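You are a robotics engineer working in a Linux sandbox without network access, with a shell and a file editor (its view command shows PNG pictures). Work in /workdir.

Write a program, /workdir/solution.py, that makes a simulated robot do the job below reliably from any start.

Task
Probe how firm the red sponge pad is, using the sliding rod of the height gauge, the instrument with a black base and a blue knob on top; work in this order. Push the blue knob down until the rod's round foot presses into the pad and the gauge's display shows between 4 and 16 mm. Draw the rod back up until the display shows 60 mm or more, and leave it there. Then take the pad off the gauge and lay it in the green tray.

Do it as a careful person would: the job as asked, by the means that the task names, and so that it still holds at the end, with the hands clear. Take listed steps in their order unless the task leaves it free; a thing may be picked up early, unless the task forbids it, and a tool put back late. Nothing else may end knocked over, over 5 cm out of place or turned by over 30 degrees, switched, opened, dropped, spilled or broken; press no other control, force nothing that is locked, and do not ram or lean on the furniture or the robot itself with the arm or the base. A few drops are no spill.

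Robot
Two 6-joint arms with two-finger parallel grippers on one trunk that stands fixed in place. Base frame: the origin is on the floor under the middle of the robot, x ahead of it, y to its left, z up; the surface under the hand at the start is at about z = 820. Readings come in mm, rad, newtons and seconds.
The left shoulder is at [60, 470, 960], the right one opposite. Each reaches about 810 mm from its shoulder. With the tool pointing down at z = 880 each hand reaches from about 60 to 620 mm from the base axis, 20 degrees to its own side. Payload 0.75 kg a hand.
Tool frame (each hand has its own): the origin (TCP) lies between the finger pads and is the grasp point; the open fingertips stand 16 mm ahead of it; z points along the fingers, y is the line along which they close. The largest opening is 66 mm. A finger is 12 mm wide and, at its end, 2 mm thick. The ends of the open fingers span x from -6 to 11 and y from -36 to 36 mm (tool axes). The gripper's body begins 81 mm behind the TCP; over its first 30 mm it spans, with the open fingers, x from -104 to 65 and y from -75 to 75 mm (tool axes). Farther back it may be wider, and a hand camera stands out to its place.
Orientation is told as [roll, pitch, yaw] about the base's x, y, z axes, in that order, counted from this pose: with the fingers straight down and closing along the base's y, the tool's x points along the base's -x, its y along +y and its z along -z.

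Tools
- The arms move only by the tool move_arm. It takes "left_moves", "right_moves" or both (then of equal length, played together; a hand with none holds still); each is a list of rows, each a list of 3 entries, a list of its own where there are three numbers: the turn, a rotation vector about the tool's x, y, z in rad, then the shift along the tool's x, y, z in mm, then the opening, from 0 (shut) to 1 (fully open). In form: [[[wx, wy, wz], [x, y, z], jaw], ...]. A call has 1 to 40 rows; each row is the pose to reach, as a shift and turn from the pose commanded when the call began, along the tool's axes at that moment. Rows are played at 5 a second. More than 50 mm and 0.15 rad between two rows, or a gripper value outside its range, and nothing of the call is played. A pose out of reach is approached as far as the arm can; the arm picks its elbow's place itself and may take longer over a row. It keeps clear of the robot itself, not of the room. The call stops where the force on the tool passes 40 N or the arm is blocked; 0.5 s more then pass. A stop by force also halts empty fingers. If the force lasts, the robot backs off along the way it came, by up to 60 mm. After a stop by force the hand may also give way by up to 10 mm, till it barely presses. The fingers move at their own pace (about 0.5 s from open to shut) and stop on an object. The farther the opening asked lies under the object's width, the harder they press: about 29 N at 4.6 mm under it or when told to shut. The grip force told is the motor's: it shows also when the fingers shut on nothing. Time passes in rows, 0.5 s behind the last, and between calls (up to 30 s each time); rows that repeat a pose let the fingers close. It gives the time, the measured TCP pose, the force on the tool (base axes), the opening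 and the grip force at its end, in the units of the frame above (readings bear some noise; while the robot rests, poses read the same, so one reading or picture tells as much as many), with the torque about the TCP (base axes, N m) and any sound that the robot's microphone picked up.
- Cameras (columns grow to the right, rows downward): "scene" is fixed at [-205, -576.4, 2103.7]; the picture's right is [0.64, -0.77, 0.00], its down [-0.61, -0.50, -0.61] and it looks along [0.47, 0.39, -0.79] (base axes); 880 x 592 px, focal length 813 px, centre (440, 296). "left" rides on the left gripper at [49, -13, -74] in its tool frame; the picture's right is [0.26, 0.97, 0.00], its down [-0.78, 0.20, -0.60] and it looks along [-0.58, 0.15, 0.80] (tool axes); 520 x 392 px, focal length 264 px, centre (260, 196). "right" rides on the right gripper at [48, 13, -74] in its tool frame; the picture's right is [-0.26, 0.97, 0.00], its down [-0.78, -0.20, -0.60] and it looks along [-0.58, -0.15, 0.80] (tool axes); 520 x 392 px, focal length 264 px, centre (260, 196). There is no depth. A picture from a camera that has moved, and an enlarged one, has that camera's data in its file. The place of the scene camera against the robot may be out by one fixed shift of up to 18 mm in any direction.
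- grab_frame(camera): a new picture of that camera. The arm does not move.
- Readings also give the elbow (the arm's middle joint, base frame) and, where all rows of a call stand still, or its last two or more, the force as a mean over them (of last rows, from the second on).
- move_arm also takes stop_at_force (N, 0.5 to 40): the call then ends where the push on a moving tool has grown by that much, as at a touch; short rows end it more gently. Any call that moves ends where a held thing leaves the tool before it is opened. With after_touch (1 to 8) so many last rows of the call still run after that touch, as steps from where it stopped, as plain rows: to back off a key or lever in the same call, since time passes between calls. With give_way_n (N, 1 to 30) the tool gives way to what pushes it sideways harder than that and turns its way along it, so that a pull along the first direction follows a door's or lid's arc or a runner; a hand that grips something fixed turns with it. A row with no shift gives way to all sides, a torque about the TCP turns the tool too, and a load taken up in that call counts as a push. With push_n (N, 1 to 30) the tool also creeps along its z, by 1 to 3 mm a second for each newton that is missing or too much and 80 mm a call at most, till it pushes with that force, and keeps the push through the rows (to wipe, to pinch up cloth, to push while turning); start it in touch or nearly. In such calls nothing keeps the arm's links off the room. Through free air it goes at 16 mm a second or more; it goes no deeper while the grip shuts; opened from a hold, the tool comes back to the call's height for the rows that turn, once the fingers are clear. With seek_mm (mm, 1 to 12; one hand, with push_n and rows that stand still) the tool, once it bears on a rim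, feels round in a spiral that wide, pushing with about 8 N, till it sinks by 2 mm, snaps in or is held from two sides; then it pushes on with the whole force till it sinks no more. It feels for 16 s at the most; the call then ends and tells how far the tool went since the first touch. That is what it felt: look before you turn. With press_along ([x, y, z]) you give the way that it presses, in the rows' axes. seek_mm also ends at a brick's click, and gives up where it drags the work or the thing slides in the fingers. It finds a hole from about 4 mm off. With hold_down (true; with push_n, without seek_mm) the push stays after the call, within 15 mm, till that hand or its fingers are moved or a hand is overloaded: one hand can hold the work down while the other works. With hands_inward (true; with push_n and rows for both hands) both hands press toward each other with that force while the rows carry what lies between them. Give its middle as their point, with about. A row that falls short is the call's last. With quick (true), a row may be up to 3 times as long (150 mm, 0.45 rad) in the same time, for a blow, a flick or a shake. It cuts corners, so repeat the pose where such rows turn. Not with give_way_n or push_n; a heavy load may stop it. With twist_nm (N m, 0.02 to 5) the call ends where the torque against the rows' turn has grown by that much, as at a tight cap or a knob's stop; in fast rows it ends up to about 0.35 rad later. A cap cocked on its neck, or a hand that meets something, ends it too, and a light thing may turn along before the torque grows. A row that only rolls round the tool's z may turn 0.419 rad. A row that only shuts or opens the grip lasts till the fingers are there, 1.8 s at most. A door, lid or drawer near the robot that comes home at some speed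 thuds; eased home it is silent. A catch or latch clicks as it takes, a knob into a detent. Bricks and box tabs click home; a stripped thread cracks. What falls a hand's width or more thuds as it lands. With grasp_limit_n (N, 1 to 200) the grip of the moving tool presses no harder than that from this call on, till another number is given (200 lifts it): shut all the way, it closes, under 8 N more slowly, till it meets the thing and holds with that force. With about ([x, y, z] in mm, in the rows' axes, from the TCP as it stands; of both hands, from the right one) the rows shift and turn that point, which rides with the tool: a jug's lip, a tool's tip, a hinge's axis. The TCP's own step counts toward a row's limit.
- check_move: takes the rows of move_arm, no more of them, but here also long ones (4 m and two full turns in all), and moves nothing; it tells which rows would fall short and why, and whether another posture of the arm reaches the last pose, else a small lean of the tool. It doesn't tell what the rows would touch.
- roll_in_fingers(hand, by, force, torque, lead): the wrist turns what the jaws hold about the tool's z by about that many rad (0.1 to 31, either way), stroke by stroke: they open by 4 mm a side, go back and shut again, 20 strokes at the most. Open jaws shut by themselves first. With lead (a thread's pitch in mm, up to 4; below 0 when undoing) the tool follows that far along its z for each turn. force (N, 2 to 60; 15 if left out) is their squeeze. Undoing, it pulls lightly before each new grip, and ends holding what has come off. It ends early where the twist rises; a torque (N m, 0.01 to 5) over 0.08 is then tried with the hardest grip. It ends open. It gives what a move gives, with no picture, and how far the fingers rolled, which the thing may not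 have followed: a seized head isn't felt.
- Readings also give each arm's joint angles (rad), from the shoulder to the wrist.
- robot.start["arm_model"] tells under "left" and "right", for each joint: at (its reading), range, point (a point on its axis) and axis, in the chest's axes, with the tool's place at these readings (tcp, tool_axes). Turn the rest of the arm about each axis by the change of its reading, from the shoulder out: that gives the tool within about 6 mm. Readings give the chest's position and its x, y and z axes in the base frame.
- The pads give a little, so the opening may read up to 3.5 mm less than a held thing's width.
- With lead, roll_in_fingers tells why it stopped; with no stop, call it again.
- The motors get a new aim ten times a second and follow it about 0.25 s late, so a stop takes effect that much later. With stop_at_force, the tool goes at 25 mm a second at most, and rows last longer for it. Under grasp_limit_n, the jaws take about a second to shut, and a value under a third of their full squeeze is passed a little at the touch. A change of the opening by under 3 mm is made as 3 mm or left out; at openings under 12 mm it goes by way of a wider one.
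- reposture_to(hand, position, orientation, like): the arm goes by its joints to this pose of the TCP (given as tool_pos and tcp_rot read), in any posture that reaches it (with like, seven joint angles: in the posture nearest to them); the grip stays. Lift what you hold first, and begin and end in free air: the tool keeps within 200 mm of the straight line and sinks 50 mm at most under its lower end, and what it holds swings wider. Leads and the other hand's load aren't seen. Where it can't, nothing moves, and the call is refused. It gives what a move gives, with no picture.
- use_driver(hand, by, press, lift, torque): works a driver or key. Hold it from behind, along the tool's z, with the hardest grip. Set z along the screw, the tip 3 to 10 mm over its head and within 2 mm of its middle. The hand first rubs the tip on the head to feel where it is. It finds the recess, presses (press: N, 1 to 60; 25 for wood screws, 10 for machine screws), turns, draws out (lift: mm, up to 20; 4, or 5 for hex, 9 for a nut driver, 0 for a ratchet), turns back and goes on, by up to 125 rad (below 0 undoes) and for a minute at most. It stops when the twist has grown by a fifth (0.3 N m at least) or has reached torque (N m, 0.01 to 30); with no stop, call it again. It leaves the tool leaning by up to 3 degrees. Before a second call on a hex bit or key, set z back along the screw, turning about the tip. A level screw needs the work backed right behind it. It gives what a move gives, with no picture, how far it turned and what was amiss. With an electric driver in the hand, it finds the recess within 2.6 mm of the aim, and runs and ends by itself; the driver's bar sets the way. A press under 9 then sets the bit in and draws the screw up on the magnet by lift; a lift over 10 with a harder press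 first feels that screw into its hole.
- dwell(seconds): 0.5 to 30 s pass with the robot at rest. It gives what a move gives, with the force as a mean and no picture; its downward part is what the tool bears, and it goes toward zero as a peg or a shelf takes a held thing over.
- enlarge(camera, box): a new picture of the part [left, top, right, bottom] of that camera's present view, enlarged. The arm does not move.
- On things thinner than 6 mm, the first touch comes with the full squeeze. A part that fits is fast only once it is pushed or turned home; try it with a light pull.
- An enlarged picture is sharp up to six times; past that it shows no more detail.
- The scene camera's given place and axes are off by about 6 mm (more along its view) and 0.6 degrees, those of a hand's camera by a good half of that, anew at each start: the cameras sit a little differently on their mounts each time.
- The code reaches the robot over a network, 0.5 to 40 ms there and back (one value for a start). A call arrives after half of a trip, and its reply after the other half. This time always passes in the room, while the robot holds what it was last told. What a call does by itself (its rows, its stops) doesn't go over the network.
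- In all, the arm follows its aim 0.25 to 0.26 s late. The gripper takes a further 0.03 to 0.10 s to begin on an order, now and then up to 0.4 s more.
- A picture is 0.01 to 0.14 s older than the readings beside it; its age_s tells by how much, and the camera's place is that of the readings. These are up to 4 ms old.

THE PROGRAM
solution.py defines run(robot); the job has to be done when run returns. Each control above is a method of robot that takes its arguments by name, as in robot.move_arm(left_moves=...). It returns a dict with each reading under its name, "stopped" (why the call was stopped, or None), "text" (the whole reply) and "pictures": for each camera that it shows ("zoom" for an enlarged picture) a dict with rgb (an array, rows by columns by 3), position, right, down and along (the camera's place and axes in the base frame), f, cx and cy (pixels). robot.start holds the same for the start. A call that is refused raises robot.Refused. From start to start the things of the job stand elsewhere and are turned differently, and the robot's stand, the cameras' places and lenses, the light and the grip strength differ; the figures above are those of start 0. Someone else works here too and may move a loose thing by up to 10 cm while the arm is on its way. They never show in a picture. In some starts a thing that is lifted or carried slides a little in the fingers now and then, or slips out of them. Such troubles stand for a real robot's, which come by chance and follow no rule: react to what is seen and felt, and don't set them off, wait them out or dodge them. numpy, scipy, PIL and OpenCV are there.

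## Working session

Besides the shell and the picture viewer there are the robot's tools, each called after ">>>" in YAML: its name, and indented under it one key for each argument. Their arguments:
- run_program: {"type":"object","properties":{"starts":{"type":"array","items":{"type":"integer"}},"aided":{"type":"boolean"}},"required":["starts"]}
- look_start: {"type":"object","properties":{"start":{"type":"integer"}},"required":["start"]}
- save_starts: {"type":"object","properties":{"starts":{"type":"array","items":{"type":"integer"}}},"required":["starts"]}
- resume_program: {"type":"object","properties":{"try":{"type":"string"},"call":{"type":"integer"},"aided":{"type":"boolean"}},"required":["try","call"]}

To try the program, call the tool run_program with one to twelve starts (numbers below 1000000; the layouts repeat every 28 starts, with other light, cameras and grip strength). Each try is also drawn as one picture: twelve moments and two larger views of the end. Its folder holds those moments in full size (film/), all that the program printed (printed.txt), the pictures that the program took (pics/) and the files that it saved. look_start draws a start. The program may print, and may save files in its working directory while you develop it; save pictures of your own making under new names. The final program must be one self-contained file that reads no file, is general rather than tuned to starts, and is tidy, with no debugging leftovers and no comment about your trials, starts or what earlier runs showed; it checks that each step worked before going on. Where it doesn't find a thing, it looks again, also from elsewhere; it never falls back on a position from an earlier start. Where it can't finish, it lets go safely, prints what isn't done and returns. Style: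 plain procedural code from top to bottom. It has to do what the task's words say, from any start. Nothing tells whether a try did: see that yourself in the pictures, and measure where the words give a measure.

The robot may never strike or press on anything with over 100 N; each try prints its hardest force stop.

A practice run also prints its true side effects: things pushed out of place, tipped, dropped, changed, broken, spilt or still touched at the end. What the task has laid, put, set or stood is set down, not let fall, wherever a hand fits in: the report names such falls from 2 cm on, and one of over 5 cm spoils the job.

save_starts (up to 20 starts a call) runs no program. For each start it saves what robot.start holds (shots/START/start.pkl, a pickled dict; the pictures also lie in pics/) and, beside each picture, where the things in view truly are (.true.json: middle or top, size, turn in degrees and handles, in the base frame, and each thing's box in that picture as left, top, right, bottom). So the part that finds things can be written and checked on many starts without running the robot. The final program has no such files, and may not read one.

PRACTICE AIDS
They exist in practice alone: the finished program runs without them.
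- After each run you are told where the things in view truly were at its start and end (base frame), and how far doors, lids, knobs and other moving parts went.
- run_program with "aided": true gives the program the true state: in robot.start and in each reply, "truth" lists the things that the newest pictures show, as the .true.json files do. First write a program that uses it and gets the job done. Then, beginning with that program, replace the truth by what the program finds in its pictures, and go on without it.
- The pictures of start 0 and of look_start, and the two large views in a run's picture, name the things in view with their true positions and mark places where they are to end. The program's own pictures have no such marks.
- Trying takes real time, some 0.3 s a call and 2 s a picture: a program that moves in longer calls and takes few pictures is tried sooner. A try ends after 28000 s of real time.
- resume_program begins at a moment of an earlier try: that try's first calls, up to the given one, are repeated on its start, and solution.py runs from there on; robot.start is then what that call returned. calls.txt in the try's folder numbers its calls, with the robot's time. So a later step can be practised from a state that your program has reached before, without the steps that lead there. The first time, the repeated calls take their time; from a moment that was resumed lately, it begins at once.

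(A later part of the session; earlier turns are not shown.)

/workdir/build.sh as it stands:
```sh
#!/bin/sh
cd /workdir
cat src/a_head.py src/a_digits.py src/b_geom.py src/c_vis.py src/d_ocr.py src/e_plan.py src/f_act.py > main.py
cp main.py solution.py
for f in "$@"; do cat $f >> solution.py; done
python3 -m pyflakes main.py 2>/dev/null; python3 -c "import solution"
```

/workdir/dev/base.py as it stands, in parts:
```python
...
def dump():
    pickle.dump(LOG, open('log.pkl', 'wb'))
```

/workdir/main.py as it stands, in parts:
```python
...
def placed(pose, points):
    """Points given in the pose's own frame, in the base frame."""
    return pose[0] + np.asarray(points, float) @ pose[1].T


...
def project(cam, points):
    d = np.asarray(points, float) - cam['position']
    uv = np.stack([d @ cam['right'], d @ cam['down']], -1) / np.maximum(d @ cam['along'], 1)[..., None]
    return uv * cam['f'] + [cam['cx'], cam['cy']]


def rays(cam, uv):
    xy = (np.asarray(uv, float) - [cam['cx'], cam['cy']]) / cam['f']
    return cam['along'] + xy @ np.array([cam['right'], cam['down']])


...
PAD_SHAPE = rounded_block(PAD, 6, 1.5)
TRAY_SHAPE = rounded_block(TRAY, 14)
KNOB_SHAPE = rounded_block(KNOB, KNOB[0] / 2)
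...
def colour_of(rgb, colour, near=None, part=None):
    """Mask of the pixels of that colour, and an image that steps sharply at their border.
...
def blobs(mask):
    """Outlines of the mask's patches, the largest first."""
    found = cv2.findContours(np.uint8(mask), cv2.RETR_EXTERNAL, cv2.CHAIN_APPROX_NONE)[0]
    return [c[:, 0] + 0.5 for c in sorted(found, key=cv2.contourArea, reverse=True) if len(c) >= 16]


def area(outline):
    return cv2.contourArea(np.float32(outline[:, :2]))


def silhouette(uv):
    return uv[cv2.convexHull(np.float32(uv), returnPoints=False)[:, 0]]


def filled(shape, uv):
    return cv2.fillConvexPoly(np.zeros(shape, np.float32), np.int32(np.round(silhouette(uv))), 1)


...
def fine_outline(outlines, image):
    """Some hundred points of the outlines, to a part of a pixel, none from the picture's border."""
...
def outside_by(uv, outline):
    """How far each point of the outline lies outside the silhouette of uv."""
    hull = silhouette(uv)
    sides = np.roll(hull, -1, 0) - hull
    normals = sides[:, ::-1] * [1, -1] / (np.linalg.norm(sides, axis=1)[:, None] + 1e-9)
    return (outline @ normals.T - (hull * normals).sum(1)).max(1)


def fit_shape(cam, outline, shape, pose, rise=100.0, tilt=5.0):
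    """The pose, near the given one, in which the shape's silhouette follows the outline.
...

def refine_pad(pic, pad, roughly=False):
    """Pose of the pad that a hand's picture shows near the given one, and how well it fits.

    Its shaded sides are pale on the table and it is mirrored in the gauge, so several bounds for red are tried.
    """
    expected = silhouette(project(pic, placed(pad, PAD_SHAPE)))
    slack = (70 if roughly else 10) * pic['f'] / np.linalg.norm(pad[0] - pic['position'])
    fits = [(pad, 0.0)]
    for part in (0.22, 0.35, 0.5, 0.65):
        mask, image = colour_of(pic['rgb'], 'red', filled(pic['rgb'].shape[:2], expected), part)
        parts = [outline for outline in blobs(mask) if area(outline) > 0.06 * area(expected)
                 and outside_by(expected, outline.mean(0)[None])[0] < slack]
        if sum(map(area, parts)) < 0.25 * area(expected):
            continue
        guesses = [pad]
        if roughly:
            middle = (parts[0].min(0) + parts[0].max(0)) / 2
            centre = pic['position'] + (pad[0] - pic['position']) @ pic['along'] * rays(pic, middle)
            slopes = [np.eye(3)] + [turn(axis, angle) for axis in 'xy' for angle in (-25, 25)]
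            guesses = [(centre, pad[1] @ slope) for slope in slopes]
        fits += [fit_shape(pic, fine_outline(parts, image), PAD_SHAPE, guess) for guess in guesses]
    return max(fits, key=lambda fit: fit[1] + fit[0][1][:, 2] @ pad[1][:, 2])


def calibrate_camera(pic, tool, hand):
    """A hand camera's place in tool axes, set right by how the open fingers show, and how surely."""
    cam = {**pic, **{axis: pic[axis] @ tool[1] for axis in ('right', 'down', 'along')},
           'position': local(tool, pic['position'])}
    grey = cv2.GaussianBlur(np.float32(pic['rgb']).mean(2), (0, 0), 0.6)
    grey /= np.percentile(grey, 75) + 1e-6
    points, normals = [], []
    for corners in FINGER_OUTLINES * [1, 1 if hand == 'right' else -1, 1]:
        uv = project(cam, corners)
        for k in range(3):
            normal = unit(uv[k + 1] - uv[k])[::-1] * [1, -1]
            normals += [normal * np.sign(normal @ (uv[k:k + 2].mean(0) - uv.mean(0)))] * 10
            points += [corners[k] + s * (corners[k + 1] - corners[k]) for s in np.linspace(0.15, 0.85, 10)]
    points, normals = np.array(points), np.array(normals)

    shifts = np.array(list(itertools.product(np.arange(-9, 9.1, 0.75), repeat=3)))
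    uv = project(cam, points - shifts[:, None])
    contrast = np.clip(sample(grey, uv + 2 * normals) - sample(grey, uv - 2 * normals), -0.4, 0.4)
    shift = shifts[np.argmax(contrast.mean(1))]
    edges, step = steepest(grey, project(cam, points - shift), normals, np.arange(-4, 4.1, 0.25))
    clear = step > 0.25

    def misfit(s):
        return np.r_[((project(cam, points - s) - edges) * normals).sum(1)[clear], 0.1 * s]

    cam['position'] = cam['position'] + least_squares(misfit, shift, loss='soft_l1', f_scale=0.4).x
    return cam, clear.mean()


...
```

```bash
cd /workdir && cat > dev/tr.sh <<'E'
#!/bin/sh
# tr.sh RUN FROM TO
awk -v a=$2 -v b=$3 '{ if (match($0,/^ \[[0-9]+\]/)) { n=substr($0,3,RLENGTH-3)+0 } if (n>=a && n<=b) print }' runs/$1/trace.txt | sed 's/np.float64//g; s/array//g; s/  */ /g; s/ j \[.*\] *$//' | cut -c1-${4:-175}
E
chmod +x dev/tr.sh; dev/tr.sh 019_start17 60 73; echo; dev/tr.sh 019_start25 55 64;  dev/tr.sh 019_start25 78 90; echo; dev/tr.sh 019_start8 48 56
```

```text
 [60] t=64.3 r to [446.1 87.2 841.7] err [ 2.5 -1.6 -0.3] [-0.1 -0.1 -0.1] F [-14.0, -19.8, 2.5] w 65.9 0.0
 touch None
 [61] t=66.0 r to [449.6 87.5 839.3] err [0. 0. 0.] [0. 0. 0.] F [-9.5, -14.4, 7.4] w 65.9 0.0
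 [62] t=67.5 r to [449.6 87.5 839.3] err [-1.3 1.6 0. ] [ 0.1 0.2 -0.1] F [-10.9, -15.8, 6.2] w 50.1 1.3
 [63] t=69.0 r to [448.3 89.1 839.3] err [-0.8 0.9 0.1] [ 0.1 -0.1 -0. ] F [-7.0, -8.1, 6.7] w 34.2 3.3
 [63] hold right offset [-22.4 -5.8 -8.1] TRUE [452.0, 123.0, 832.0] [831.0, 833.0, 833.0, 833.0]
 [64] t=70.7 r to [445. 85.3 970.2] err [ -0.6 -1.6 -40.7] [-2.6 1.7 0.3] F [1.0, 1.2, -8.4] w 33.5 1.5
 [65] t=71.7 r to [445. 85.3 970.2] err [ 1.3 -1.2 1.4] [-0.4 0.1 -0.2] F [3.7, 6.4, -5.8] w 33.5 1.4
 [65] hold right offset [-21.3 -6.3 -5.2] TRUE [452.0, 123.0, 832.0] [831.0, 833.0, 833.0, 833.0]
 [66] t=74.0 r to [283.1 -54.4 948. ] err [ 2.3 4.3 10.8] [ 1.4 -1.2 -0.2] F [6.2, 13.0, -2.9] w 33.5 1.7
 [67] t=74.8 r to [283.1 -54.4 948. ] err [-2.1 -0.9 3. ] [ 0. -0.4 0.5] F [3.6, 12.8, -1.8] w 33.5 1.9
 [67] hold right offset [-21.3 -6.3 -5.2] TRUE [452.0, 123.0, 832.0] [831.0, 833.0, 833.0, 833.0]
 [68] t=77.1 r to [281. -55.3 951. ] err [-0.4 -0.7 -0.8] [-0.2 -0.1 -0. ] F [-0.9, -2.0, -1.2] w 65.9 0.1
 [69] t=78.0 r to [280.6 -56. 978.2] err [-0.8 -3.2 -7.5] [-0.7 0.3 0. ] F [-0.2, 1.6, -8.6] w 65.9 0.1
 [70] t=79.1 r to [ 230.7 -101.2 1047.1] err [2.5 1.5 5.6] [ 1.2 -0.5 -0.5] F [3.9, 11.4, -0.1] w 65.9 0.0
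 [71] t=81.6 r to [ 300.5 -470.3 1158.6] err [-2.9 -2. 0.4] [ 1.6 -0.1 0.6] F [-7.5, 1.6, -10.0] w 65.9 0.0
DROP end [72] TRUE [150.0, -252.0, 8.0] [9.0, 9.0, 9.0, 7.0]
 [73] gauge (([ 603. , -259.7, 820. ]), (0.3))
 [73] find green (([455.2, 80. , 840. ]), (46.6)) 0.97
 [73] find red None None

 [55] gauge (([ 541.4, -261.3, 820. ]), (0.0))
 [55] find green (([396.1, 129.9, 840. ]), (63.4)) 0.98
 [55] find red (([365.5, 124.4, 848. ]), (-67.4)) 1.0
 [55] find red (([370.2, 128.2, 831. ]), (-67.6)) 1.0
 pinch ((19.180201451584274), 'right', (([ 29. , -13. , -4.5]), (135.0), 65))
 [56] t=60.0 r to [311.5 25.1 958.7] err [ 1.4 -11.8 -8.4] [-2. 0.3 -0.7] F [-7.7, -14.8, -1.6] w 65.5 0.1
 [57] t=60.9 r to [324.1 55.6 908.7] err [1.9 0.6 0.9] [0.2 0.2 0. ] F [-8.8, -17.6, -0.2] w 65.5 0.0
 [58] pad [374.7 133.3 811.7] [ 24.4 -14.8 -15.1] [ -5.3 -4.1 -62.5] 0.86 TRUE [364.0, 128.0, 832.0] [831.0, 833.0, 833.0, 833.0]
 rests [370.3 128.3 831. ] [ -0. -0. -67.6]
 [59] t=65.1 r to [ 300.4 -470.4 1158.3] err [ 0.1 4.5 -9. ] [ 1.5 -0.3 0.7] F [-8.7, -0.3, -11.8] w 65.5 0.1
 [60] gauge (([ 541.4, -261.3, 820. ]), (0.2))
 [60] find green (([396.1, 129.9, 840. ]), (63.4)) 0.98
 [60] find red (([365.5, 124.4, 848. ]), (-67.4)) 1.0
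 [60] find red (([370.2, 128.2, 831. ]), (-67.6)) 1.0
 pinch ((19.184016226484175), 'right', (([ 29. , -13. , -4.5]), (135.0), 65))
 [61] t=68.8 r to [335.9 10.3 943.7] err [ 6.8 -10.7 -5.4] [-1.3 0.4 -0.7] F [-7.8, -13.2, -0.5] w 65.5 0.0
 [62] t=69.7 r to [348.5 40.8 893.7] err [-0.5 1.9 -0.6] [-0.4 -0.1 0.3] F [-8.5, -15.7, 0.0] w 65.5 0.0
 [63] pad [363.2 123. 816.2] [-11.5 -10.3 4.5] [ 1. -5.3 -63.9] 0.83 TRUE [364.0, 128.0, 832.0] [831.0, 833.0, 833.0, 833.0]
 rests [370.3 128.3 831. ] [ -0. -0. -67.6]
 pinch ((19.184016226484175), 'right', (([ 29. , -13. , -4.5]), (135.0), 65))
 [64] t=71.3 r to [350.9 54.5 872.7] err [0.1 1.2 1. ] [ 0.7 -0.1 -0.4] F [-10.9, -18.5, -1.2] w 65.5 0.0
 [78] t=91.6 r to [334.1 21. 934.7] err [ 3.8 -9.1 -6.1] [-1.6 0.1 -0.7] F [-8.4, -14.4, -1.5] w 65.5 0.0
 [79] t=92.5 r to [346.8 51.5 884.7] err [2.1 1.7 1.1] [0.1 0.2 0.3] F [-10.1, -17.0, 1.7] w 65.5 0.0
 [80] pad [363.7 122.9 817. ] [ -9.3 -21.1 14.2] [ 0.9 -5.3 -64.1] 0.84 TRUE [364.0, 128.0, 832.0] [831.0, 833.0, 833.0, 833.0]
 rests [370.3 128.3 831. ] [ -0. -0. -67.6]
 [81] t=96.8 r to [ 300.4 -470.4 1158.3] err [ -3.8 1.5 -12.7] [1.6 0. 0. ] F [-5.8, 1.5, -10.5] w 65.5 0.1
 [82] gauge (([ 541.4, -261.3, 820. ]), (0.1))
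 [82] find green (([396.1, 129.9, 840. ]), (63.4)) 0.98
 [82] find red (([365.5, 124.4, 848. ]), (-67.4)) 1.0
 [82] find red (([370.2, 128.2, 831. ]), (-67.6)) 1.0
 pinch ((19.184670516366666), 'right', (([ 29. , -13. , -4.5]), (135.0), 65))
 [83] t=100.5 r to [324.8 -0.1 948.9] err [ 1.6 -9.4 -1.3] [-1.7 -0.1 -0.4] F [-7.4, -13.4, -0.4] w 65.5 0.0
 [84] t=101.4 r to [337.5 30.4 898.9] err [ 0.5 4. -0.6] [ 0.1 -0. 0.3] F [-8.9, -15.2, 0.5] w 65.5 0.1
 [85] pad [363. 123.3 816.1] [-0.6 0.4 -0.9] [ 0.9 -5.3 -63.8] 0.86 TRUE [364.0, 128.0, 832.0] [831.0, 833.0, 833.0, 833.0]
 rests [370.3 128.3 831. ] [ -0. -0. -67.6]
 pinch ((19.184670516366666), 'right', (([ 29. , -13. , -4.5]), (135.0), 65))
 [86] t=103.3 r to [350.8 54.9 872.6] err [1. 1.5 1.7] [ 0.6 0. -0.6] F [-10.4, -19.6, -1.4] w 65.5 0.0
 [87] pad [364.3 122.8 818.7] [ 1.3 -0.5 2.6] [ 0.9 -5.5 -64.1] 0.85 TRUE [364.0, 128.0, 832.0] [831.0, 833.0, 833.0, 833.0]
 [88] t=104.4 r to [356.2 67.7 855.3] err [0.3 0.5 0.3] [-0.4 -0. 0.5] F [-12.1, -20.5, 1.3] w 65.5 0.1
 [89] pad [371.7 140.1 811.4] [ 7.4 17.3 -7.2] [ -2.5 -4.6 -62.4] 0.79 TRUE [364.0, 128.0, 832.0] [831.0, 833.0, 833.0, 833.0]
T: the pad has moved [89]
 [90] t=105.4 r to [356.5 68.2 883.6] err [ -1.4 -2.3 -20.8] [-1.6 0.9 -0.1] F [-3.3, -6.2, -6.3] w 65.5 0.0

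 [48] gauge (([ 601.7, -212.5, 820. ]), (-0.3))
 [48] find green (([414.6, 45.8, 840. ]), (138.8)) 1.0
 [48] find red (([389.8, 58.8, 848. ]), (-73.4)) 1.0
 [48] find red (([394.1, 59.7, 831. ]), (-73.4)) 1.0
 pinch ((13.364408735106355), 'right', (([ 29. , -13. , -4.5]), (135.0), 70))
 [49] t=52.4 r to [317.4 -51. 956.9] err [ 2.5 -8.7 -4.5] [-1.3 0.4 -0.8] F [-6.5, -10.8, -1.3] w 65.6 0.1
 [50] t=53.3 r to [333. -22. 906.9] err [-0.4 0.4 0.4] [-0.2 -0. 0.3] F [-7.6, -12.9, 0.1] w 65.6 0.0
 [51] pad [374.8 74.7 833.7] [7. 8.6 9. ] [ 3.7 -1.3 -70.3] 0.9 TRUE [377.0, 61.0, 832.0] [831.0, 833.0, 833.0, 833.0]
 rests [394.1 59.7 831. ] [ -0. -0. -73.4]
 pinch ((13.349509716555708), 'right', (([ 29. , -13. , -4.5]), (135.0), 70))
 [52] t=55.2 r to [355. 8.3 887.6] err [-0.2 0.5 0.1] [ 0.2 0. -0.2] F [-8.6, -14.4, 1.7] w 65.6 0.1
 [53] pad [373.8 72.1 833.9] [-0.9 -2.6 0.2] [ 3.4 -1.2 -70. ] 0.81 TRUE [377.0, 61.0, 832.0] [831.0, 833.0, 833.0, 833.0]
 [54] t=56.4 r to [360.5 18.3 867.8] err [ 0. 1.4 -0.7] [-0. -0.2 0.1] F [-7.8, -13.9, 2.1] w 65.6 0.1
 [55] pad [380.3 83.1 828.4] [ 6.5 11.1 -5.5] [ -0.4 -0.4 -68.4] 0.77 TRUE [377.0, 61.0, 832.0] [831.0, 833.0, 833.0, 833.0]
scatter: the pad has moved
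 [56] t=57.4 r to [360.5 19.7 895.1] err [ -1. -0.9 -20.6] [-1.3 0.9 0.2] F [-1.2, -0.9, -7.5] w 65.6 0.0
```

```bash
cd /workdir && cat dev/fits.py; python3 dev/fits.py 3 019_start25:58,63,87,89 019_start8:53,55
```

```text
import pickle,sys,numpy as np,cv2
sys.path.insert(0,'/workdir')
import main as M
def tile(run,ns,crop=True):
    L=pickle.load(open(f'/workdir/runs/{run}/log.pkl','rb')); out=[]
    for name,n,a,k,r,t in L:
        if name=='refine_pad' and n in ns:
            pic=a[0]; got={}
            fs=M.fit_shape
            def spy(cam,outline,*aa,**kk): got['o']=outline; return fs(cam,outline,*aa,**kk)
            M.fit_shape=spy; pose,share=M.refine_pad(*a,**k); M.fit_shape=fs
            S=3
            im=cv2.resize(np.uint8(255*(pic['rgb']/255.)**.7),None,fx=S,fy=S,interpolation=cv2.INTER_CUBIC)
            h=M.silhouette(M.project(pic,M.placed(pose,M.PAD_SHAPE)))
            cv2.polylines(im,[np.int32(h*S)],True,(0,255,255),1)
            for p in got.get('o',[]): cv2.circle(im,tuple(np.int32(p*S).tolist()),1,(255,255,0),-1)
            c=np.int32(np.clip(h.mean(0)*S,[390,300],[520*S-390,392*S-300]))
            im=np.ascontiguousarray(im[c[1]-300:c[1]+300,c[0]-390:c[0]+390][::-1,::-1])
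            cv2.putText(im,f'{run} {n} {share:.2f} {np.round(pose[0]-t["centre"]) if t else ""}',(4,24),0,.8,(255,255,0),2); out.append(im)
    return out
if __name__=='__main__':
    T=[]
    for spec in sys.argv[2:]:
        run,ns=spec.split(':'); T+=tile(run,eval('['+ns+']'))
    c=int(sys.argv[1])
    while len(T)%c: T.append(0*T[0])
    I=np.vstack([np.hstack(T[i:i+c]) for i in range(0,len(T),c)])
    s=min(1,1800/I.shape[1]); cv2.imwrite('/tmp/m.png',cv2.resize(I[...,::-1],None,fx=s,fy=s,interpolation=cv2.INTER_AREA))
```

View /tmp/m.png

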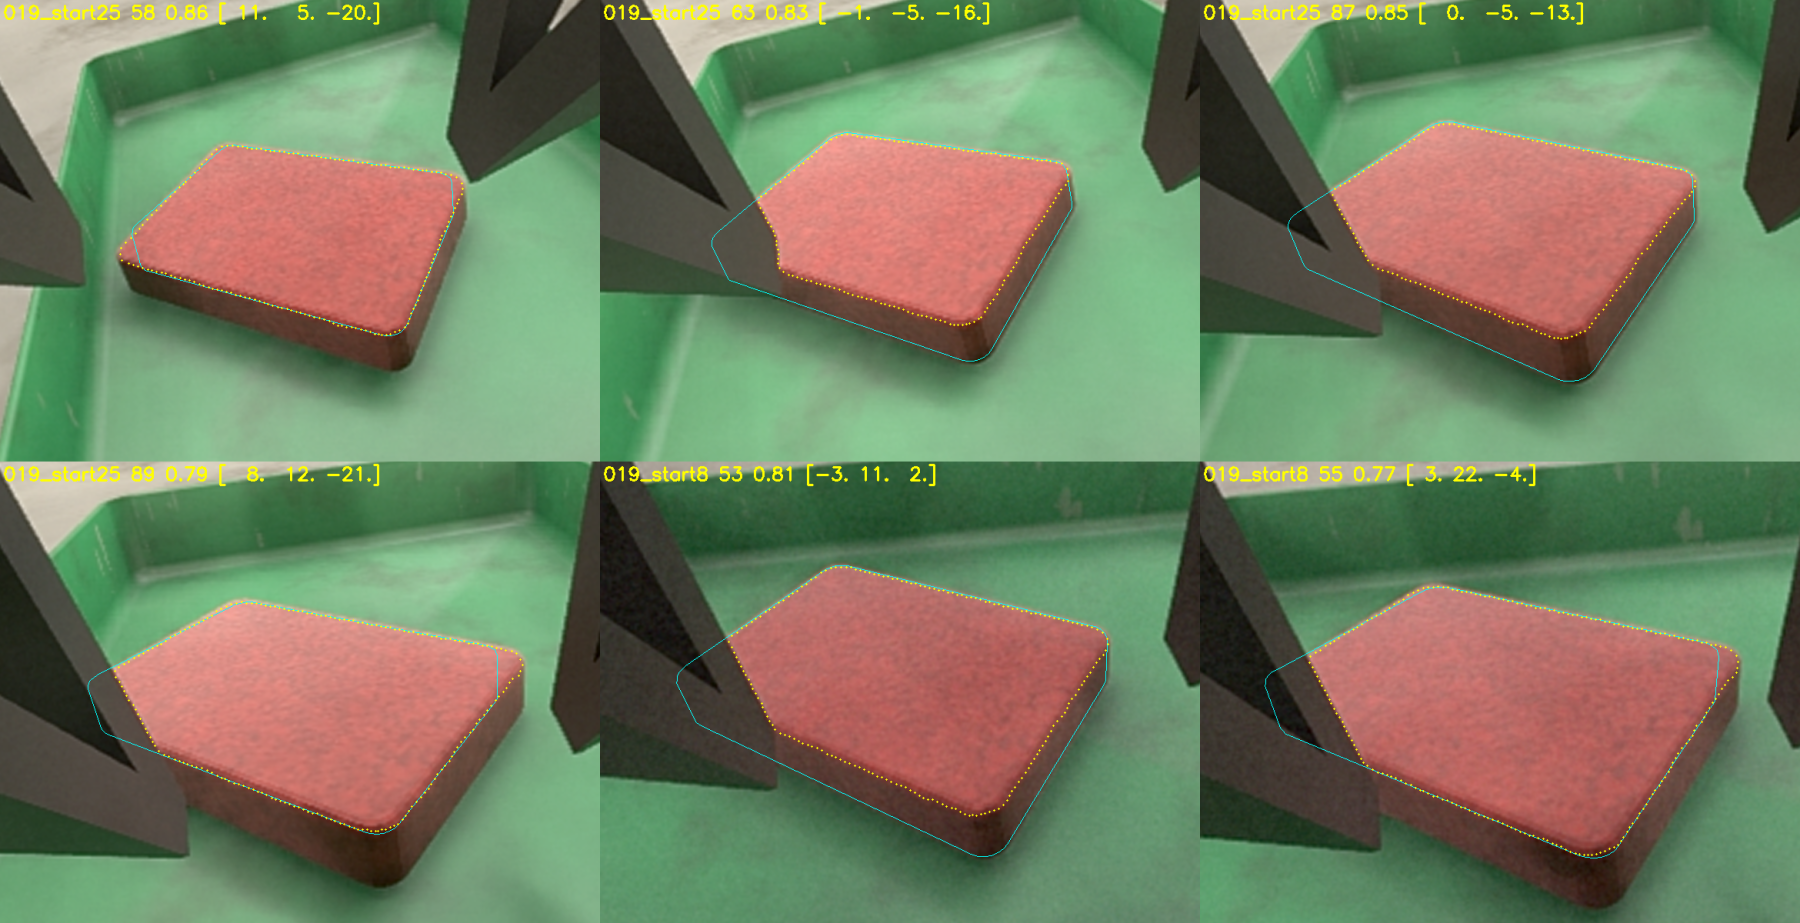

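```bash
cd /workdir && for a in "019_start2 69 95" "019_start20 209 225" "019_start0 192 236"; do echo "== $a"; dev/tr.sh $a | grep -v ' t=\|gauge\|green' | cut -c1-150; done
```

```text
== 019_start2 69 95
 [69] find red (([ 435.7, -143.5, 848. ]), (72.3)) 1.0
 [69] find red (([ 442.9, -146.2, 828. ]), (72.5)) 1.0
 pinch ((16.50321893792975), 'left', (([29. , 13. , -4.5]), (-135.0), 50))
 [72] pad [ 436.1 -149. 853.3] [-6.8 -2.8 25.3] [-43.1 0.3 72.8] 0.9 TRUE [434.0, -152.0, 848.0] [866.0, 831.0, 831.0, 864.0]
 rests [ 435.6 -143.3 848.3] [-43.1 0.3 72.8]
 pinch ((16.895528100528185), 'left', (([29. , 13. , -4.5]), (-135.0), 50))
 [74] pad [ 437.1 -148.4 852.8] [ 1.1 0.6 -0.5] [-43.6 0.4 72.7] 0.86 TRUE [434.0, -152.0, 848.0] [866.0, 831.0, 831.0, 864.0]
 [76] pad [ 438.4 -149. 852.6] [ 1.2 -0.6 -0.2] [-43.2 0.8 72. ] 0.84 TRUE [434.0, -152.0, 848.0] [866.0, 831.0, 831.0, 864.0]
 touch None
 [81] hold left offset [ 0.5 -5.7 5. ] TRUE [434.0, -152.0, 848.0] [866.0, 831.0, 831.0, 864.0]
 [86] hold None offset None TRUE [434.0, -152.0, 848.0] [866.0, 831.0, 831.0, 864.0]
 !! check_hold the pad is not in the fingers
T: the pad is not in the fingers [86]
 [91] find red (([ 449.9, -155.2, 848. ]), (78.0)) 0.63
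 [91] find red (([ 456.7, -158. , 828. ]), (78.1)) 0.6
 pinch ((7.490360702760057), 'left', (([29. , 13. , -4.5]), (-135.0), 45))
 [94] pad [ 459.5 -163.7 832.3] [0. 0. 0.] [ 0. 0. 78.1] 0.0 TRUE [430.0, -159.0, 854.0] [874.0, 835.0, 835.0, 874.0]
T: the pad is not where it was seen [94]
== 019_start20 209 225
 [209] find red (([ 426. , -158.9, 848. ]), (86.6)) 0.98
 [209] find red (([ 432.3, -161.8, 828. ]), (87.4)) 0.96
 pinch ((8.451981347169678), 'right', (([-29. , 13. , -4.5]), (-45.0), 65))
 [212] pad [ 439.1 -155. 850.3] [-15.8 -2.2 27.1] [-40.9 -0.7 88. ] 0.86 TRUE [439.0, -152.0, 848.0] [864.0, 832.0, 832.0, 864.0]
 rests [ 426.1 -158.5 847.9] [-40.9 -0.7 88. ]
 pinch ((6.411452226604581), 'left', (([29. , 13. , -4.5]), (-135.0), 55))
 [216] pad [ 435.3 -155.2 843.8] [-4.2 -6.4 3.4] [-44.5 -4.6 85.8] 0.77 TRUE [439.0, -152.0, 848.0] [864.0, 832.0, 832.0, 864.0]
 rests [ 424.8 -157.9 852. ] [-44.5 -4.6 85.8]
 pinch ((7.824370716535867), 'right', (([-29. , 13. , -4.5]), (-45.0), 65))
 [220] pad [ 439.2 -154.7 849.2] [ 1.4 -0.3 -5.2] [-42.2 -0.5 87.9] 0.88 TRUE [439.0, -152.0, 848.0] [864.0, 832.0, 832.0, 864.0]
 rests [ 426. -158.5 848.2] [-42.2 -0.5 87.9]
 pinch ((6.4843874395701775), 'left', (([29. , 13. , -4.5]), (-135.0), 55))
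 [224] pad [ 436. -155.2 844.2] [-0.5 0.6 4.1] [-44.8 -4.6 85.8] 0.82 TRUE [439.0, -152.0, 848.0] [864.0, 832.0, 832.0, 864.0]
 rests [ 424.8 -157.9 852. ] [-44.8 -4.6 85.8]
 pinch ((7.741031633114218), 'right', (([-29. , 13. , -4.5]), (-45.0), 65))
T: the pad shows differently from each side [225]
== 019_start0 192 236
 [192] find red (([308.7, 142.5, 848. ]), (157.5)) 0.42
 [192] find red (([316. , 154.4, 828. ]), (158.9)) 0.36
 pinch ((13.096467362335304), 'right', (([29. , 13. , -4.5]), (-135.0), 50))
 [195] pad [352.4 140.8 812.3] [ 22.2 -10. -16.4] [-35.5 48.8 93.4] 0.76 TRUE [322.0, 144.0, 849.0] [866.0, 831.0, 831.0, 866.0]
 rests [298.1 129.3 872. ] [-35.5 48.8 93.4]
 [197] find red (([309.7, 142.2, 848. ]), (157.9)) 0.41
 [197] find red None 0.34
T: the pad has moved [197]
 [198] find red (([309. , 142.6, 848. ]), (157.7)) 0.4
 [198] find red None 0.35
 pinch ((19.02064960998159), 'right', (([29. , 13. , -4.5]), (-135.0), 55))
 [201] pad [334.6 139.5 819.9] [ 11.3 0.4 -28.8] [-40.4 52.9 82.2] 0.69 TRUE [322.0, 144.0, 849.0] [866.0, 831.0, 831.0, 866.0]
 rests [298.5 127.9 873.8] [-40.4 52.9 82.2]
 [203] find red (([309.3, 142.3, 848. ]), (157.9)) 0.42
 [203] find red (([316.9, 154. , 828. ]), (159.1)) 0.35
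T: the pad has moved [203]
 [204] find red (([309.8, 142.2, 848. ]), (157.5)) 0.4
 [204] find red None 0.35
 pinch ((18.795298271922135), 'right', (([29. , 13. , -4.5]), (-135.0), 55))
 [207] pad [332.8 139.3 820.8] [ 8.8 0.6 -27.9] [-40.3 53.1 82. ] 0.68 TRUE [322.0, 144.0, 849.0] [866.0, 831.0, 831.0, 866.0]
 rests [299.3 127.5 873.9] [-40.3 53.1 82. ]
 [209] find red (([308.8, 142.5, 848. ]), (157.6)) 0.43
 [209] find red None 0.35
 pinch ((24.755593670315577), 'left', (([29. , 13. , -4.5]), (-135.0), 65))
 [212] pad [278.4 180.5 850.8] [-20.9 53. -23.1] [ -2.5 43.3 118.7] 0.57 TRUE [322.0, 144.0, 849.0] [866.0, 831.0, 831.0, 866.0]
 rests [305. 135.5 860. ] [ -2.5 43.3 118.7]
 [214] find red (([308.9, 142.7, 848. ]), (157.6)) 0.41
 [214] find red (([316. , 154.6, 828. ]), (159.0)) 0.36
T: the pad has moved [214]
 [215] find red (([308.9, 142.5, 848. ]), (157.7)) 0.42
 [215] find red None 0.35
 pinch ((20.07974828421621), 'right', (([29. , 13. , -4.5]), (-135.0), 55))
 [218] pad [361.4 140. 815.5] [ 19. -14.2 20.5] [-23.6 42.8 110.1] 0.72 TRUE [322.0, 144.0, 849.0] [866.0, 831.0, 831.0, 866.0]
 rests [301.3 131.8 866.8] [-23.6 42.8 110.1]
 [220] find red (([309.1, 142.4, 848. ]), (157.8)) 0.41
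 [220] find red None 0.34
 pinch ((26.50353564422339), 'left', (([29. , 13. , -4.5]), (-135.0), 65))
 [223] pad [291.4 148.1 878.8] [-9.9 16.3 12. ] [ -9.9 50.2 108.7] 0.7 TRUE [322.0, 144.0, 849.0] [866.0, 831.0, 831.0, 866.0]
 rests [301.9 132.6 865.5] [ -9.9 50.2 108.7]
 pinch ((32.06062849536269), 'left', (([29. , 13. , -4.5]), (-135.0), 65))
 [225] pad [293.5 150.8 880.9] [2.1 2.7 2.1] [ -3.7 47.9 113.3] 0.7 TRUE [322.0, 144.0, 849.0] [866.0, 831.0, 831.0, 866.0]
 [227] pad [297.9 149.9 877.2] [ 6.4 1.8 -1.6] [ -4.1 48.3 113.4] 0.63 TRUE [322.0, 144.0, 849.0] [866.0, 831.0, 831.0, 866.0]
 touch None
 [234] hold left offset [-10.4 15.5 13.3] TRUE [322.0, 144.0, 849.0] [866.0, 831.0, 831.0, 866.0]
 [236] hold None offset None TRUE [322.0, 144.0, 849.0] [866.0, 831.0, 831.0, 866.0]
 !! check_hold the pad is not in the fingers
T: the pad is not in the fingers [236]
```

```bash
cd /workdir && python3 dev/fits.py 3 019_start0:195,212,223 019_start2:94 019_start11:127 019_start27:181; for a in "019_start11 125 128" "019_start27 179 182" "019_start5 132 148"; do echo "== $a"; dev/tr.sh $a | grep -v 'gauge\|green' | cut -c1-150; done
```

```text
== 019_start11 125 128
 [125] find red (([333.9, 66.2, 848. ]), (37.5)) 0.63
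 [125] find red (([338.5, 66.9, 831. ]), (37.3)) 0.74
 pinch ((-2.7030656329944147), 'left', (([29. , 13. , -4.5]), (-135.0), 85))
 [126] t=143.1 l to [346.3 194.1 962.7] err [0.1 6.3 0.3] [0.8 0.1 0.4] F [-10.1, 9.2, -1.6] w 65.9 0.0
 [127] t=144.0 l to [341.9 161.4 912.7] err [ 0.8 -1.9 5. ] [-0.3 -0.5 -0.5] F [-3.9, 4.5, 2.6] w 65.9 0.1
 [128] pad [317.6 77. 848. ] [-1.1 2.9 17.5] [18.6 14.6 38.5] 0.91 TRUE [314.0, 75.0, 853.0] [836.0, 847.0, 871.0, 863.0]
 rests [332.3 66.3 851.6] [18.6 14.6 38.5]
 pinch ((-7.37060239646496), 'left', (([29. , 13. , -4.5]), (-135.0), 70))
T: there is no room for the fingers at the pad [128]
== 019_start27 179 182
 [179] find red (([413.6, -52.8, 848. ]), (119.6)) 0.75
 [179] find red (([418.9, -55. , 831. ]), (-60.4)) 0.86
 pinch ((5.0509556288292), 'left', (([-29. , 13. , -4.5]), (-45.0), 65))
 [180] t=203.1 l to [438.7 74.5 966.2] err [ 1.3 3.9 -3.8] [ 1.1 -0. 0.4] F [-17.5, 13.1, -5.5] w 65.6 0.1
 [181] t=204.1 l to [430. 42.7 916.2] err [-1.2 -2.8 1.8] [ 0. 0.3 -0.5] F [-7.6, 9.3, 2.5] w 65.6 0.1
 [182] pad [403.9 -51.7 865.7] [-11.6 0.8 31.4] [ -1. -39. -66.5] 0.97 TRUE [404.0, -49.0, 860.0] [884.0, 836.0, 836.0, 884.0]
 rests [409.6 -51.5 860.1] [ -1. -39. -66.5]
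 pinch ((-5.0), 'left', (([-29. , -13. , -4.5]), (45.0), 65))
T: there is no room for the fingers at the pad [182]
== 019_start5 132 148
 [132] find red (([466.4, -19.4, 848. ]), (72.5)) 1.0
 [132] find red (([472.5, -23.1, 831. ]), (72.5)) 0.82
 pinch ((-9.0), 'left', (([29. , 13. , -4.5]), (-135.0), 65))
 [133] t=152.8 l to [421.7 99.6 963.9] err [-2.8 4.9 -1. ] [1.2 0.7 0. ] F [-10.8, 10.6, -1.5] w 66.0 0.1
 [134] t=153.7 l to [437. 70.4 913.9] err [ 0.4 -1.2 1. ] [ 0.1 -0.5 -0.3] F [-11.2, 12.1, 0.5] w 66.0 0.1
 [135] pad [457.1 -7.7 865.8] [-14. 11.8 33.8] [-2.7 -1.1 71. ] 0.87 TRUE [459.0, -5.0, 868.0] [869.0, 868.0, 869.0, 867.0]
 rests [458.6 -17.4 868. ] [-0. 0. 72.5]
 pinch ((88.94492809791745), 'left', (([29. , 13. , -4.5]), (-135.0), 65))
 [136] t=154.9 l to [436.2 59.7 919.6] err [-0. -1.6 -1.7] [-0.5 0.5 0.1] F [-12.3, 12.2, 0.0] w 66.0 0.0
 [137] pad [457.8 -8.2 866.7] [ 0.7 -0.5 0.9] [-2.7 -1.1 71. ] 0.87 TRUE [459.0, -5.0, 868.0] [869.0, 868.0, 869.0, 867.0]
 [138] t=155.9 l to [443. 46.6 900.4] err [ 0.8 -0.5 0.1] [ 0.3 -0.2 -0.4] F [-11.8, 13.1, 0.6] w 66.0 0.0
 [139] pad [457.1 -7.9 866.5] [-0.7 0.3 -0.2] [-2.7 -1.3 70.9] 0.81 TRUE [459.0, -5.0, 868.0] [869.0, 868.0, 869.0, 867.0]
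 [140] t=157.0 l to [446.8 37.9 886.4] err [ 0.4 -0.4 0.3] [ 0. -0.2 0.1] F [-11.7, 12.6, 1.1] w 66.0 0.1
 [141] t=157.9 l to [452.9 25.3 883.4] err [0.6 0.4 0.4] [-0.2 -0.4 0.2] F [-13.4, 14.6, -0.3] w 66.0 0.1
 touch None
 [143] t=161.3 l to [455.5 23. 864.7] err [0. 0. 0.] [0. 0. 0.] F [2.7, -1.8, 6.2] w 66.0 0.0
 [144] t=162.8 l to [455.5 23. 864.7] err [-0.8 -0.1 -1.6] [ 0. 0.2 -0.4] F [-1.2, 1.7, 4.0] w 49.5 0.5
 [145] t=164.3 l to [454.7 22.9 863.1] err [-0.2 0.1 -0.5] [0. 0. 0.] F [-1.0, 0.5, 4.3] w 31.5 0.1
 [146] t=165.8 l to [454.5 23. 862.6] err [-0.3 -0.1 -0.4] [0.1 0. 0. ] F [-0.7, 2.6, 3.7] w 26.0 0.0
 [147] t=167.3 l to [454.2 22.9 862.2] err [-0.1 0.1 -0.5] [0. 0. 0.] F [-2.1, 0.8, 3.9] w 20.0 0.1
 [148] t=168.8 l to [454.1 23. 861.7] err [-0.3 0.4 -0.2] [0.1 0.1 0.1] F [-5.6, 5.4, 2.2] w 13.0 0.0
 [148] hold None offset None TRUE [459.0, -5.0, 868.0] [869.0, 868.0, 869.0, 867.0]
 !! check_hold the pad is not in the fingers
T: the pad is not in the fingers [148]
```

View /tmp/m.png

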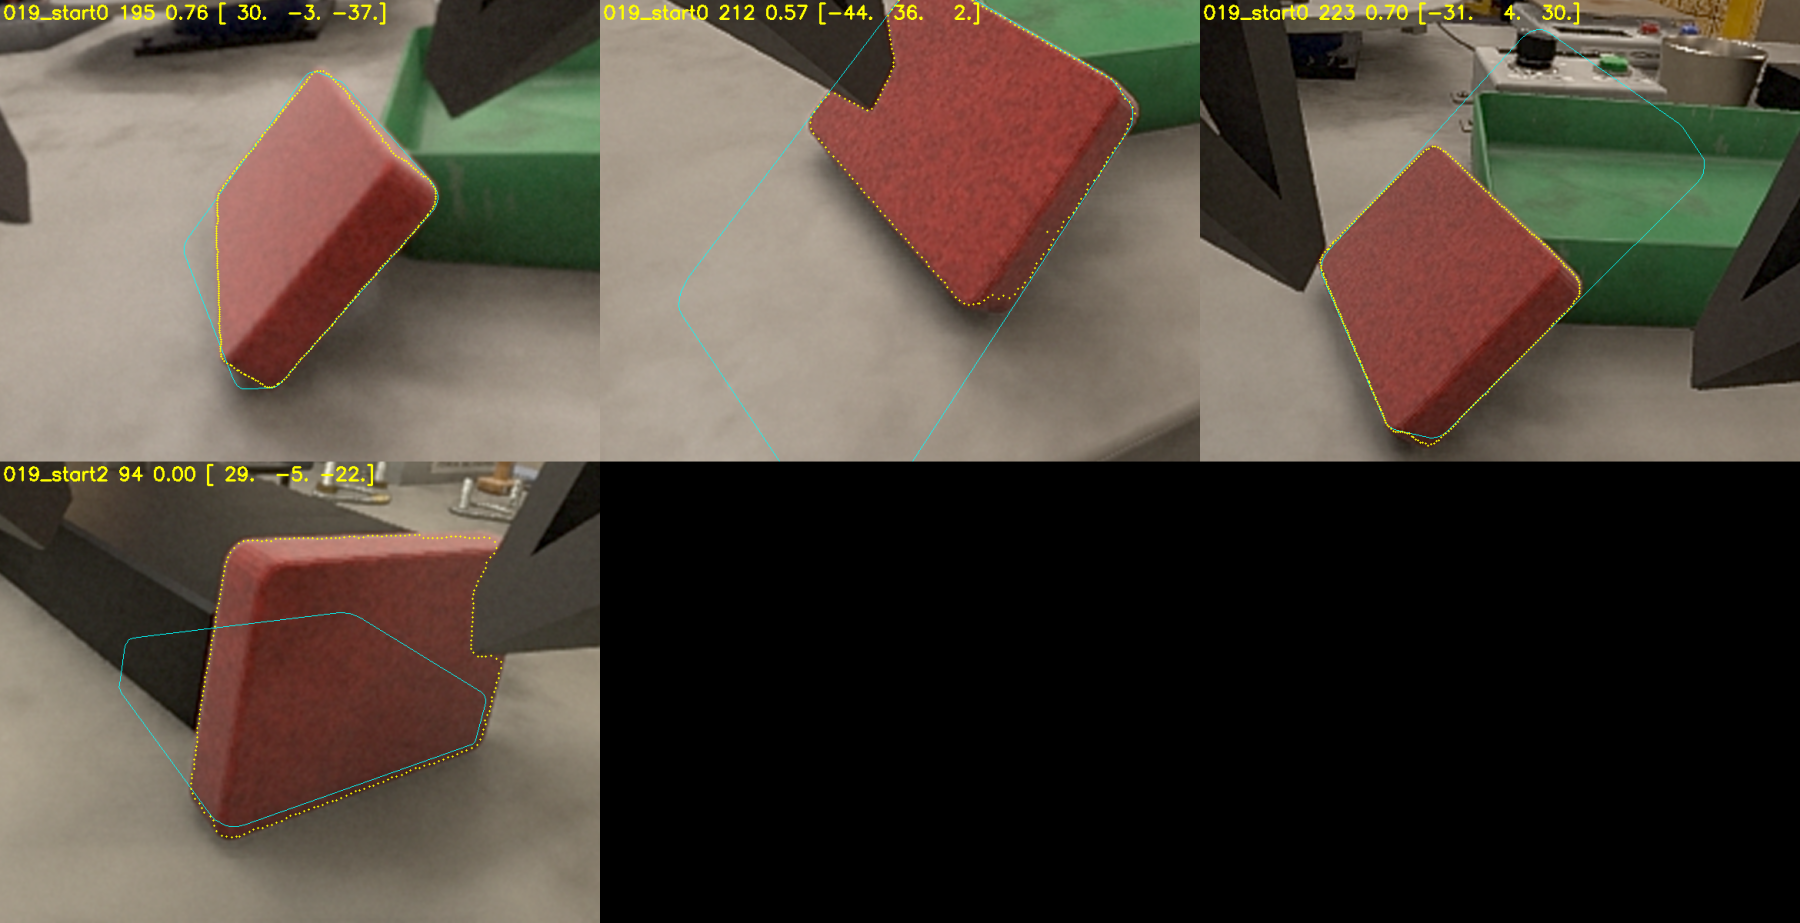

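```bash
cd /workdir && cp src/c_vis.py /tmp/c_vis_old.py && cp main.py /tmp/main_old.py && python3 - <<'E'
p='src/c_vis.py'; s=open(p).read()
a=s.index('def refine_pad'); b=s.index('def calibrate_camera')
s=s[:a]+'''def refine_pad(pic, pad, roughly=False):
    """Pose of the pad that a hand's picture shows near the given one, and how well it fits.

    Its shaded sides may be pale and the gauge mirrors it, so several bounds for red are tried,
    each as the outline of the whole pad and as that of its upper face.
    """
    size = pic['rgb'].shape[:2]
    expected = silhouette(project(pic, placed(pad, PAD_SHAPE)))
    slack = (70 if roughly else 10) * pic['f'] / np.linalg.norm(pad[0] - pic['position'])
    fits = [(pad, 0.0)]
    for part in (0.22, 0.35, 0.5, 0.65):
        mask, image = colour_of(pic['rgb'], 'red', filled(size, expected), part)
        parts = [outline for outline in blobs(mask) if area(outline) > 0.06 * area(expected)
                 and outside_by(expected, outline.mean(0)[None])[0] < slack]
        if sum(map(area, parts)) < 0.25 * area(expected):
            continue
        middle = (parts[0].min(0) + parts[0].max(0)) / 2
        centre = pic['position'] + (pad[0] - pic['position']) @ pic['along'] * rays(pic, middle)
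        for shape, weight in ((PAD_SHAPE, 1.0), (PAD_FACE, 0.9)):
            pose, share = fit_shape(pic, fine_outline(parts, image), shape, (centre, pad[1]) if roughly else pad)
            covered = np.sum(mask * filled(size, project(pic, placed(pose, shape))))
            fits.append((pose, share * weight * min(1, 1.2 * covered / area(silhouette(project(pic, placed(pose, shape)))))))
    return max(fits, key=lambda fit: fit[1])


'''+s[b:]
open(p,'w').write(s)
p='src/b_geom.py'; s=open(p).read()
s=s.replace("TRAY_SHAPE =","PAD_FACE = PAD_SHAPE[PAD_SHAPE[:, 2] > 0]\nTRAY_SHAPE =")
open(p,'w').write(s)
E
./build.sh src/z_debug.py
cat > dev/t11.py <<'E'
import sys,pickle,glob,numpy as np,time
sys.path.insert(0,'/workdir'); sys.path.insert(0,'/tmp')
import main as M
from multiprocessing import Pool
def work(d):
    try: L=pickle.load(open(d+'/log.pkl','rb'))
    except Exception as e: return []
    out=[]
    for name,n,a,k,r,t in L:
        if name=='refine_pad':
            rough=k.get('roughly',False)
            if a[1][1][2,2]<.97: continue
            new=M.refine_pad(*a,**k)
            out.append((d[14:],n,rough,a[1],r,new,t,a[0]['position']))
    return out
if __name__=='__main__':
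    ds=sorted(sum([glob.glob(f'/workdir/runs/{r}_*') for r in sys.argv[1:]],[]))
    with Pool() as p: R=sum(p.map(work,ds),[])
    pickle.dump(R,open('/tmp/R.pkl','wb')); print(len(R))
E
nproc; time OMP_NUM_THREADS=1 python3 dev/t11.py 016 017 018 019
cat > dev/t12.py <<'E'
import pickle,numpy as np
np.set_printoptions(suppress=True,precision=0)
R=pickle.load(open('/tmp/R.pkl','rb'))
tilt=lambda p:np.degrees(np.arccos(min(1,p[1][2,2])))
flat=[];lean=[]
for x in R:
    d,n,rough,g,old,new,t,cam=x
    zs=[c[2] for c in t['corners']] if t else None
    (lean if (zs and np.ptp(zs)>8) or (d=='018_start150' and 62<n<70) else flat).append(x)
for rough in (True,False):
    F=[x for x in flat if x[2]==rough]
    print('rough',rough,len(F),'share pct',np.percentile([100*x[5][1] for x in F],[0,2,10,50]),'tilt',np.percentile([tilt(x[5][0]) for x in F],[50,90,98,100]))
    for d,n,r,g,old,new,t,cam in F:
        if new[1]<(.65 if rough else .5) or tilt(new[0])>8 or np.linalg.norm(new[0][0]-old[0][0])>4 or (not rough and np.linalg.norm(new[0][0]-g[0])>6):
            print(' ',d,n,'old',old[0][0]-g[0],f'{old[1]:.2f} {tilt(old[0]):.0f}','new',new[0][0]-g[0],f'{new[1]:.2f} {tilt(new[0]):.0f}', 'err',new[0][0]-t['centre'] if t else '')
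print('lean',[(f'{x[0][2:]}:{x[1]}',round(x[5][1],2).item() if x[5][1] else 0,round(tilt(x[5][0]))) for x in lean if x[2] and (tilt(x[5][0])<18 and x[5][1]>.3)], len([x for x in lean if x[2]]))
E
python3 dev/t12.py
```

```text
2
354
rough True 121 share pct [66. 82. 85. 99.] tilt [ 2.  5. 11. 90.]
  017_start8 80 old [-29.   6.  45.] 0.77 18 new [-6. 10. 32.] 0.99 90 err [-2. 23.  6.]
  017_start8 97 old [-32.  19.  44.] 0.70 13 new [-30.  19.  43.] 0.69 14 err [-28.  16.  23.]
  017_start8 101 old [ 28. -13. -28.] 0.65 24 new [ 29. -13. -29.] 0.66 26 err [-1.  3. -5.]
  019_start25 58 old [ 24. -15. -15.] 0.86 7 new [ 16. -27.  -7.] 0.90 5 err [  2.  -7. -13.]
  019_start25 75 old [ 10.  21. -13.] 0.85 5 new [-1. -2.  1.] 0.86 5 err [ -2.  -7. -15.]
  019_start25 131 old [ 10.  21. -13.] 0.85 5 new [-1. -2.  1.] 0.85 5 err [ -2.  -7. -15.]
  019_start27 158 old [ 8.  1. -5.] 0.85 4 new [-1. -2.  1.] 0.90 1 err [0. 3. 2.]
  019_start5 179 old [4. 3. 1.] 0.87 4 new [4. 7. 3.] 0.89 2 err [ 0. -2. -3.]
rough False 183 share pct [43. 51. 73. 87.] tilt [2. 5. 6. 6.]
  017_start11 8 old [-12.  -4.  -0.] 0.55 2 new [-12.  -4.  -0.] 0.55 2 err [ -9. -14.   1.]
  017_start2 8 old [-12.  -3.   1.] 0.45 6 new [-12.  -3.   1.] 0.45 6 err [-20.  -9.  -9.]
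  017_start5 11 old [-14.  -7.   5.] 0.62 5 new [-14.  -7.   5.] 0.62 5 err [-28.   8.  -5.]
  017_start5 13 old [-14.  -6.   5.] 0.44 6 new [-14.  -6.   5.] 0.43 6 err [-27.   9.  -5.]
  018_start40073 41 old [0. 0. 2.] 0.50 3 new [0. 0. 2.] 0.50 3 err 
  019_start11 8 old [-12.  -4.  -0.] 0.60 2 new [-12.  -4.  -0.] 0.60 2 err [ -9. -14.   1.]
  019_start2 8 old [-13.  -3.   2.] 0.43 6 new [-13.  -3.   2.] 0.43 6 err [-21.  -9.  -8.]
  019_start20 153 old [-1. -2.  5.] 0.88 4 new [-1. -2.  5.] 0.88 4 err [ -0.   6. -10.]
  019_start20 193 old [-5. -3.  8.] 0.81 4 new [-16.  -9.  15.] 0.83 2 err [-1. -1. -1.]
  019_start20 195 old [-0. -0.  1.] 0.79 4 new [-11.  -5.   6.] 0.80 2 err [-1. -1. -1.]
  019_start25 67 old [ 8. 17. -8.] 0.79 5 new [-1. -1.  1.] 0.82 6 err [ -1.  -6. -12.]
  019_start25 89 old [ 7. 17. -7.] 0.79 5 new [-1. -0.  1.] 0.83 6 err [ -1.  -6. -12.]
  019_start25 101 old [ 8. 17. -8.] 0.80 5 new [-1. -1.  1.] 0.83 6 err [ -0.  -5. -12.]
  019_start25 123 old [ 8. 17. -8.] 0.79 5 new [-0. -1.  1.] 0.83 6 err [ -0.  -6. -12.]
  019_start27 113 old [16.  2. -7.] 0.80 1 new [-2. -1.  0.] 0.89 1 err [0. 4. 1.]
  019_start27 160 old [-4. -2.  2.] 0.86 2 new [-10.  -3.   5.] 0.90 1 err [-1.  3.  1.]
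  019_start27 162 old [ 6. -4. -1.] 0.84 2 new [-6. -1.  3.] 0.87 1 err [-1.  2.  1.]
  019_start5 11 old [-14.  -7.   5.] 0.63 5 new [-14.  -7.   5.] 0.63 5 err [-28.   8.  -5.]
  019_start5 13 old [-13.  -6.   5.] 0.53 5 new [-13.  -6.   5.] 0.51 5 err [-27.   9.  -5.]
  019_start5 181 old [ 4. -6. -2.] 0.83 3 new [ 4. -6. -2.] 0.83 3 err [  4. -11.  -8.]
  019_start5 183 old [-2.  3.  1.] 0.77 1 new [-4.  9.  4.] 0.78 2 err [-0. -2. -3.]
  019_start8 55 old [ 6. 11. -5.] 0.77 1 new [-2. -1. -0.] 0.81 3 err [-5. 10.  1.]
  019_start8 101 old [ -9. -17.   9.] 0.76 4 new [ -9. -17.   9.] 0.77 4 err [-2.  7. -2.]
  019_start8 152 old [ -8. -15.   7.] 0.81 4 new [ -8. -15.   7.] 0.81 4 err [-3.  8. -2.]
lean [('7_start20:93', 0.45, 6), ('7_start20:102', 0.45, 6), ('9_start5:157', 0.83, 16)] 50
real	0m45.442s
user	1m21.611s
sys	0m1.368s
```

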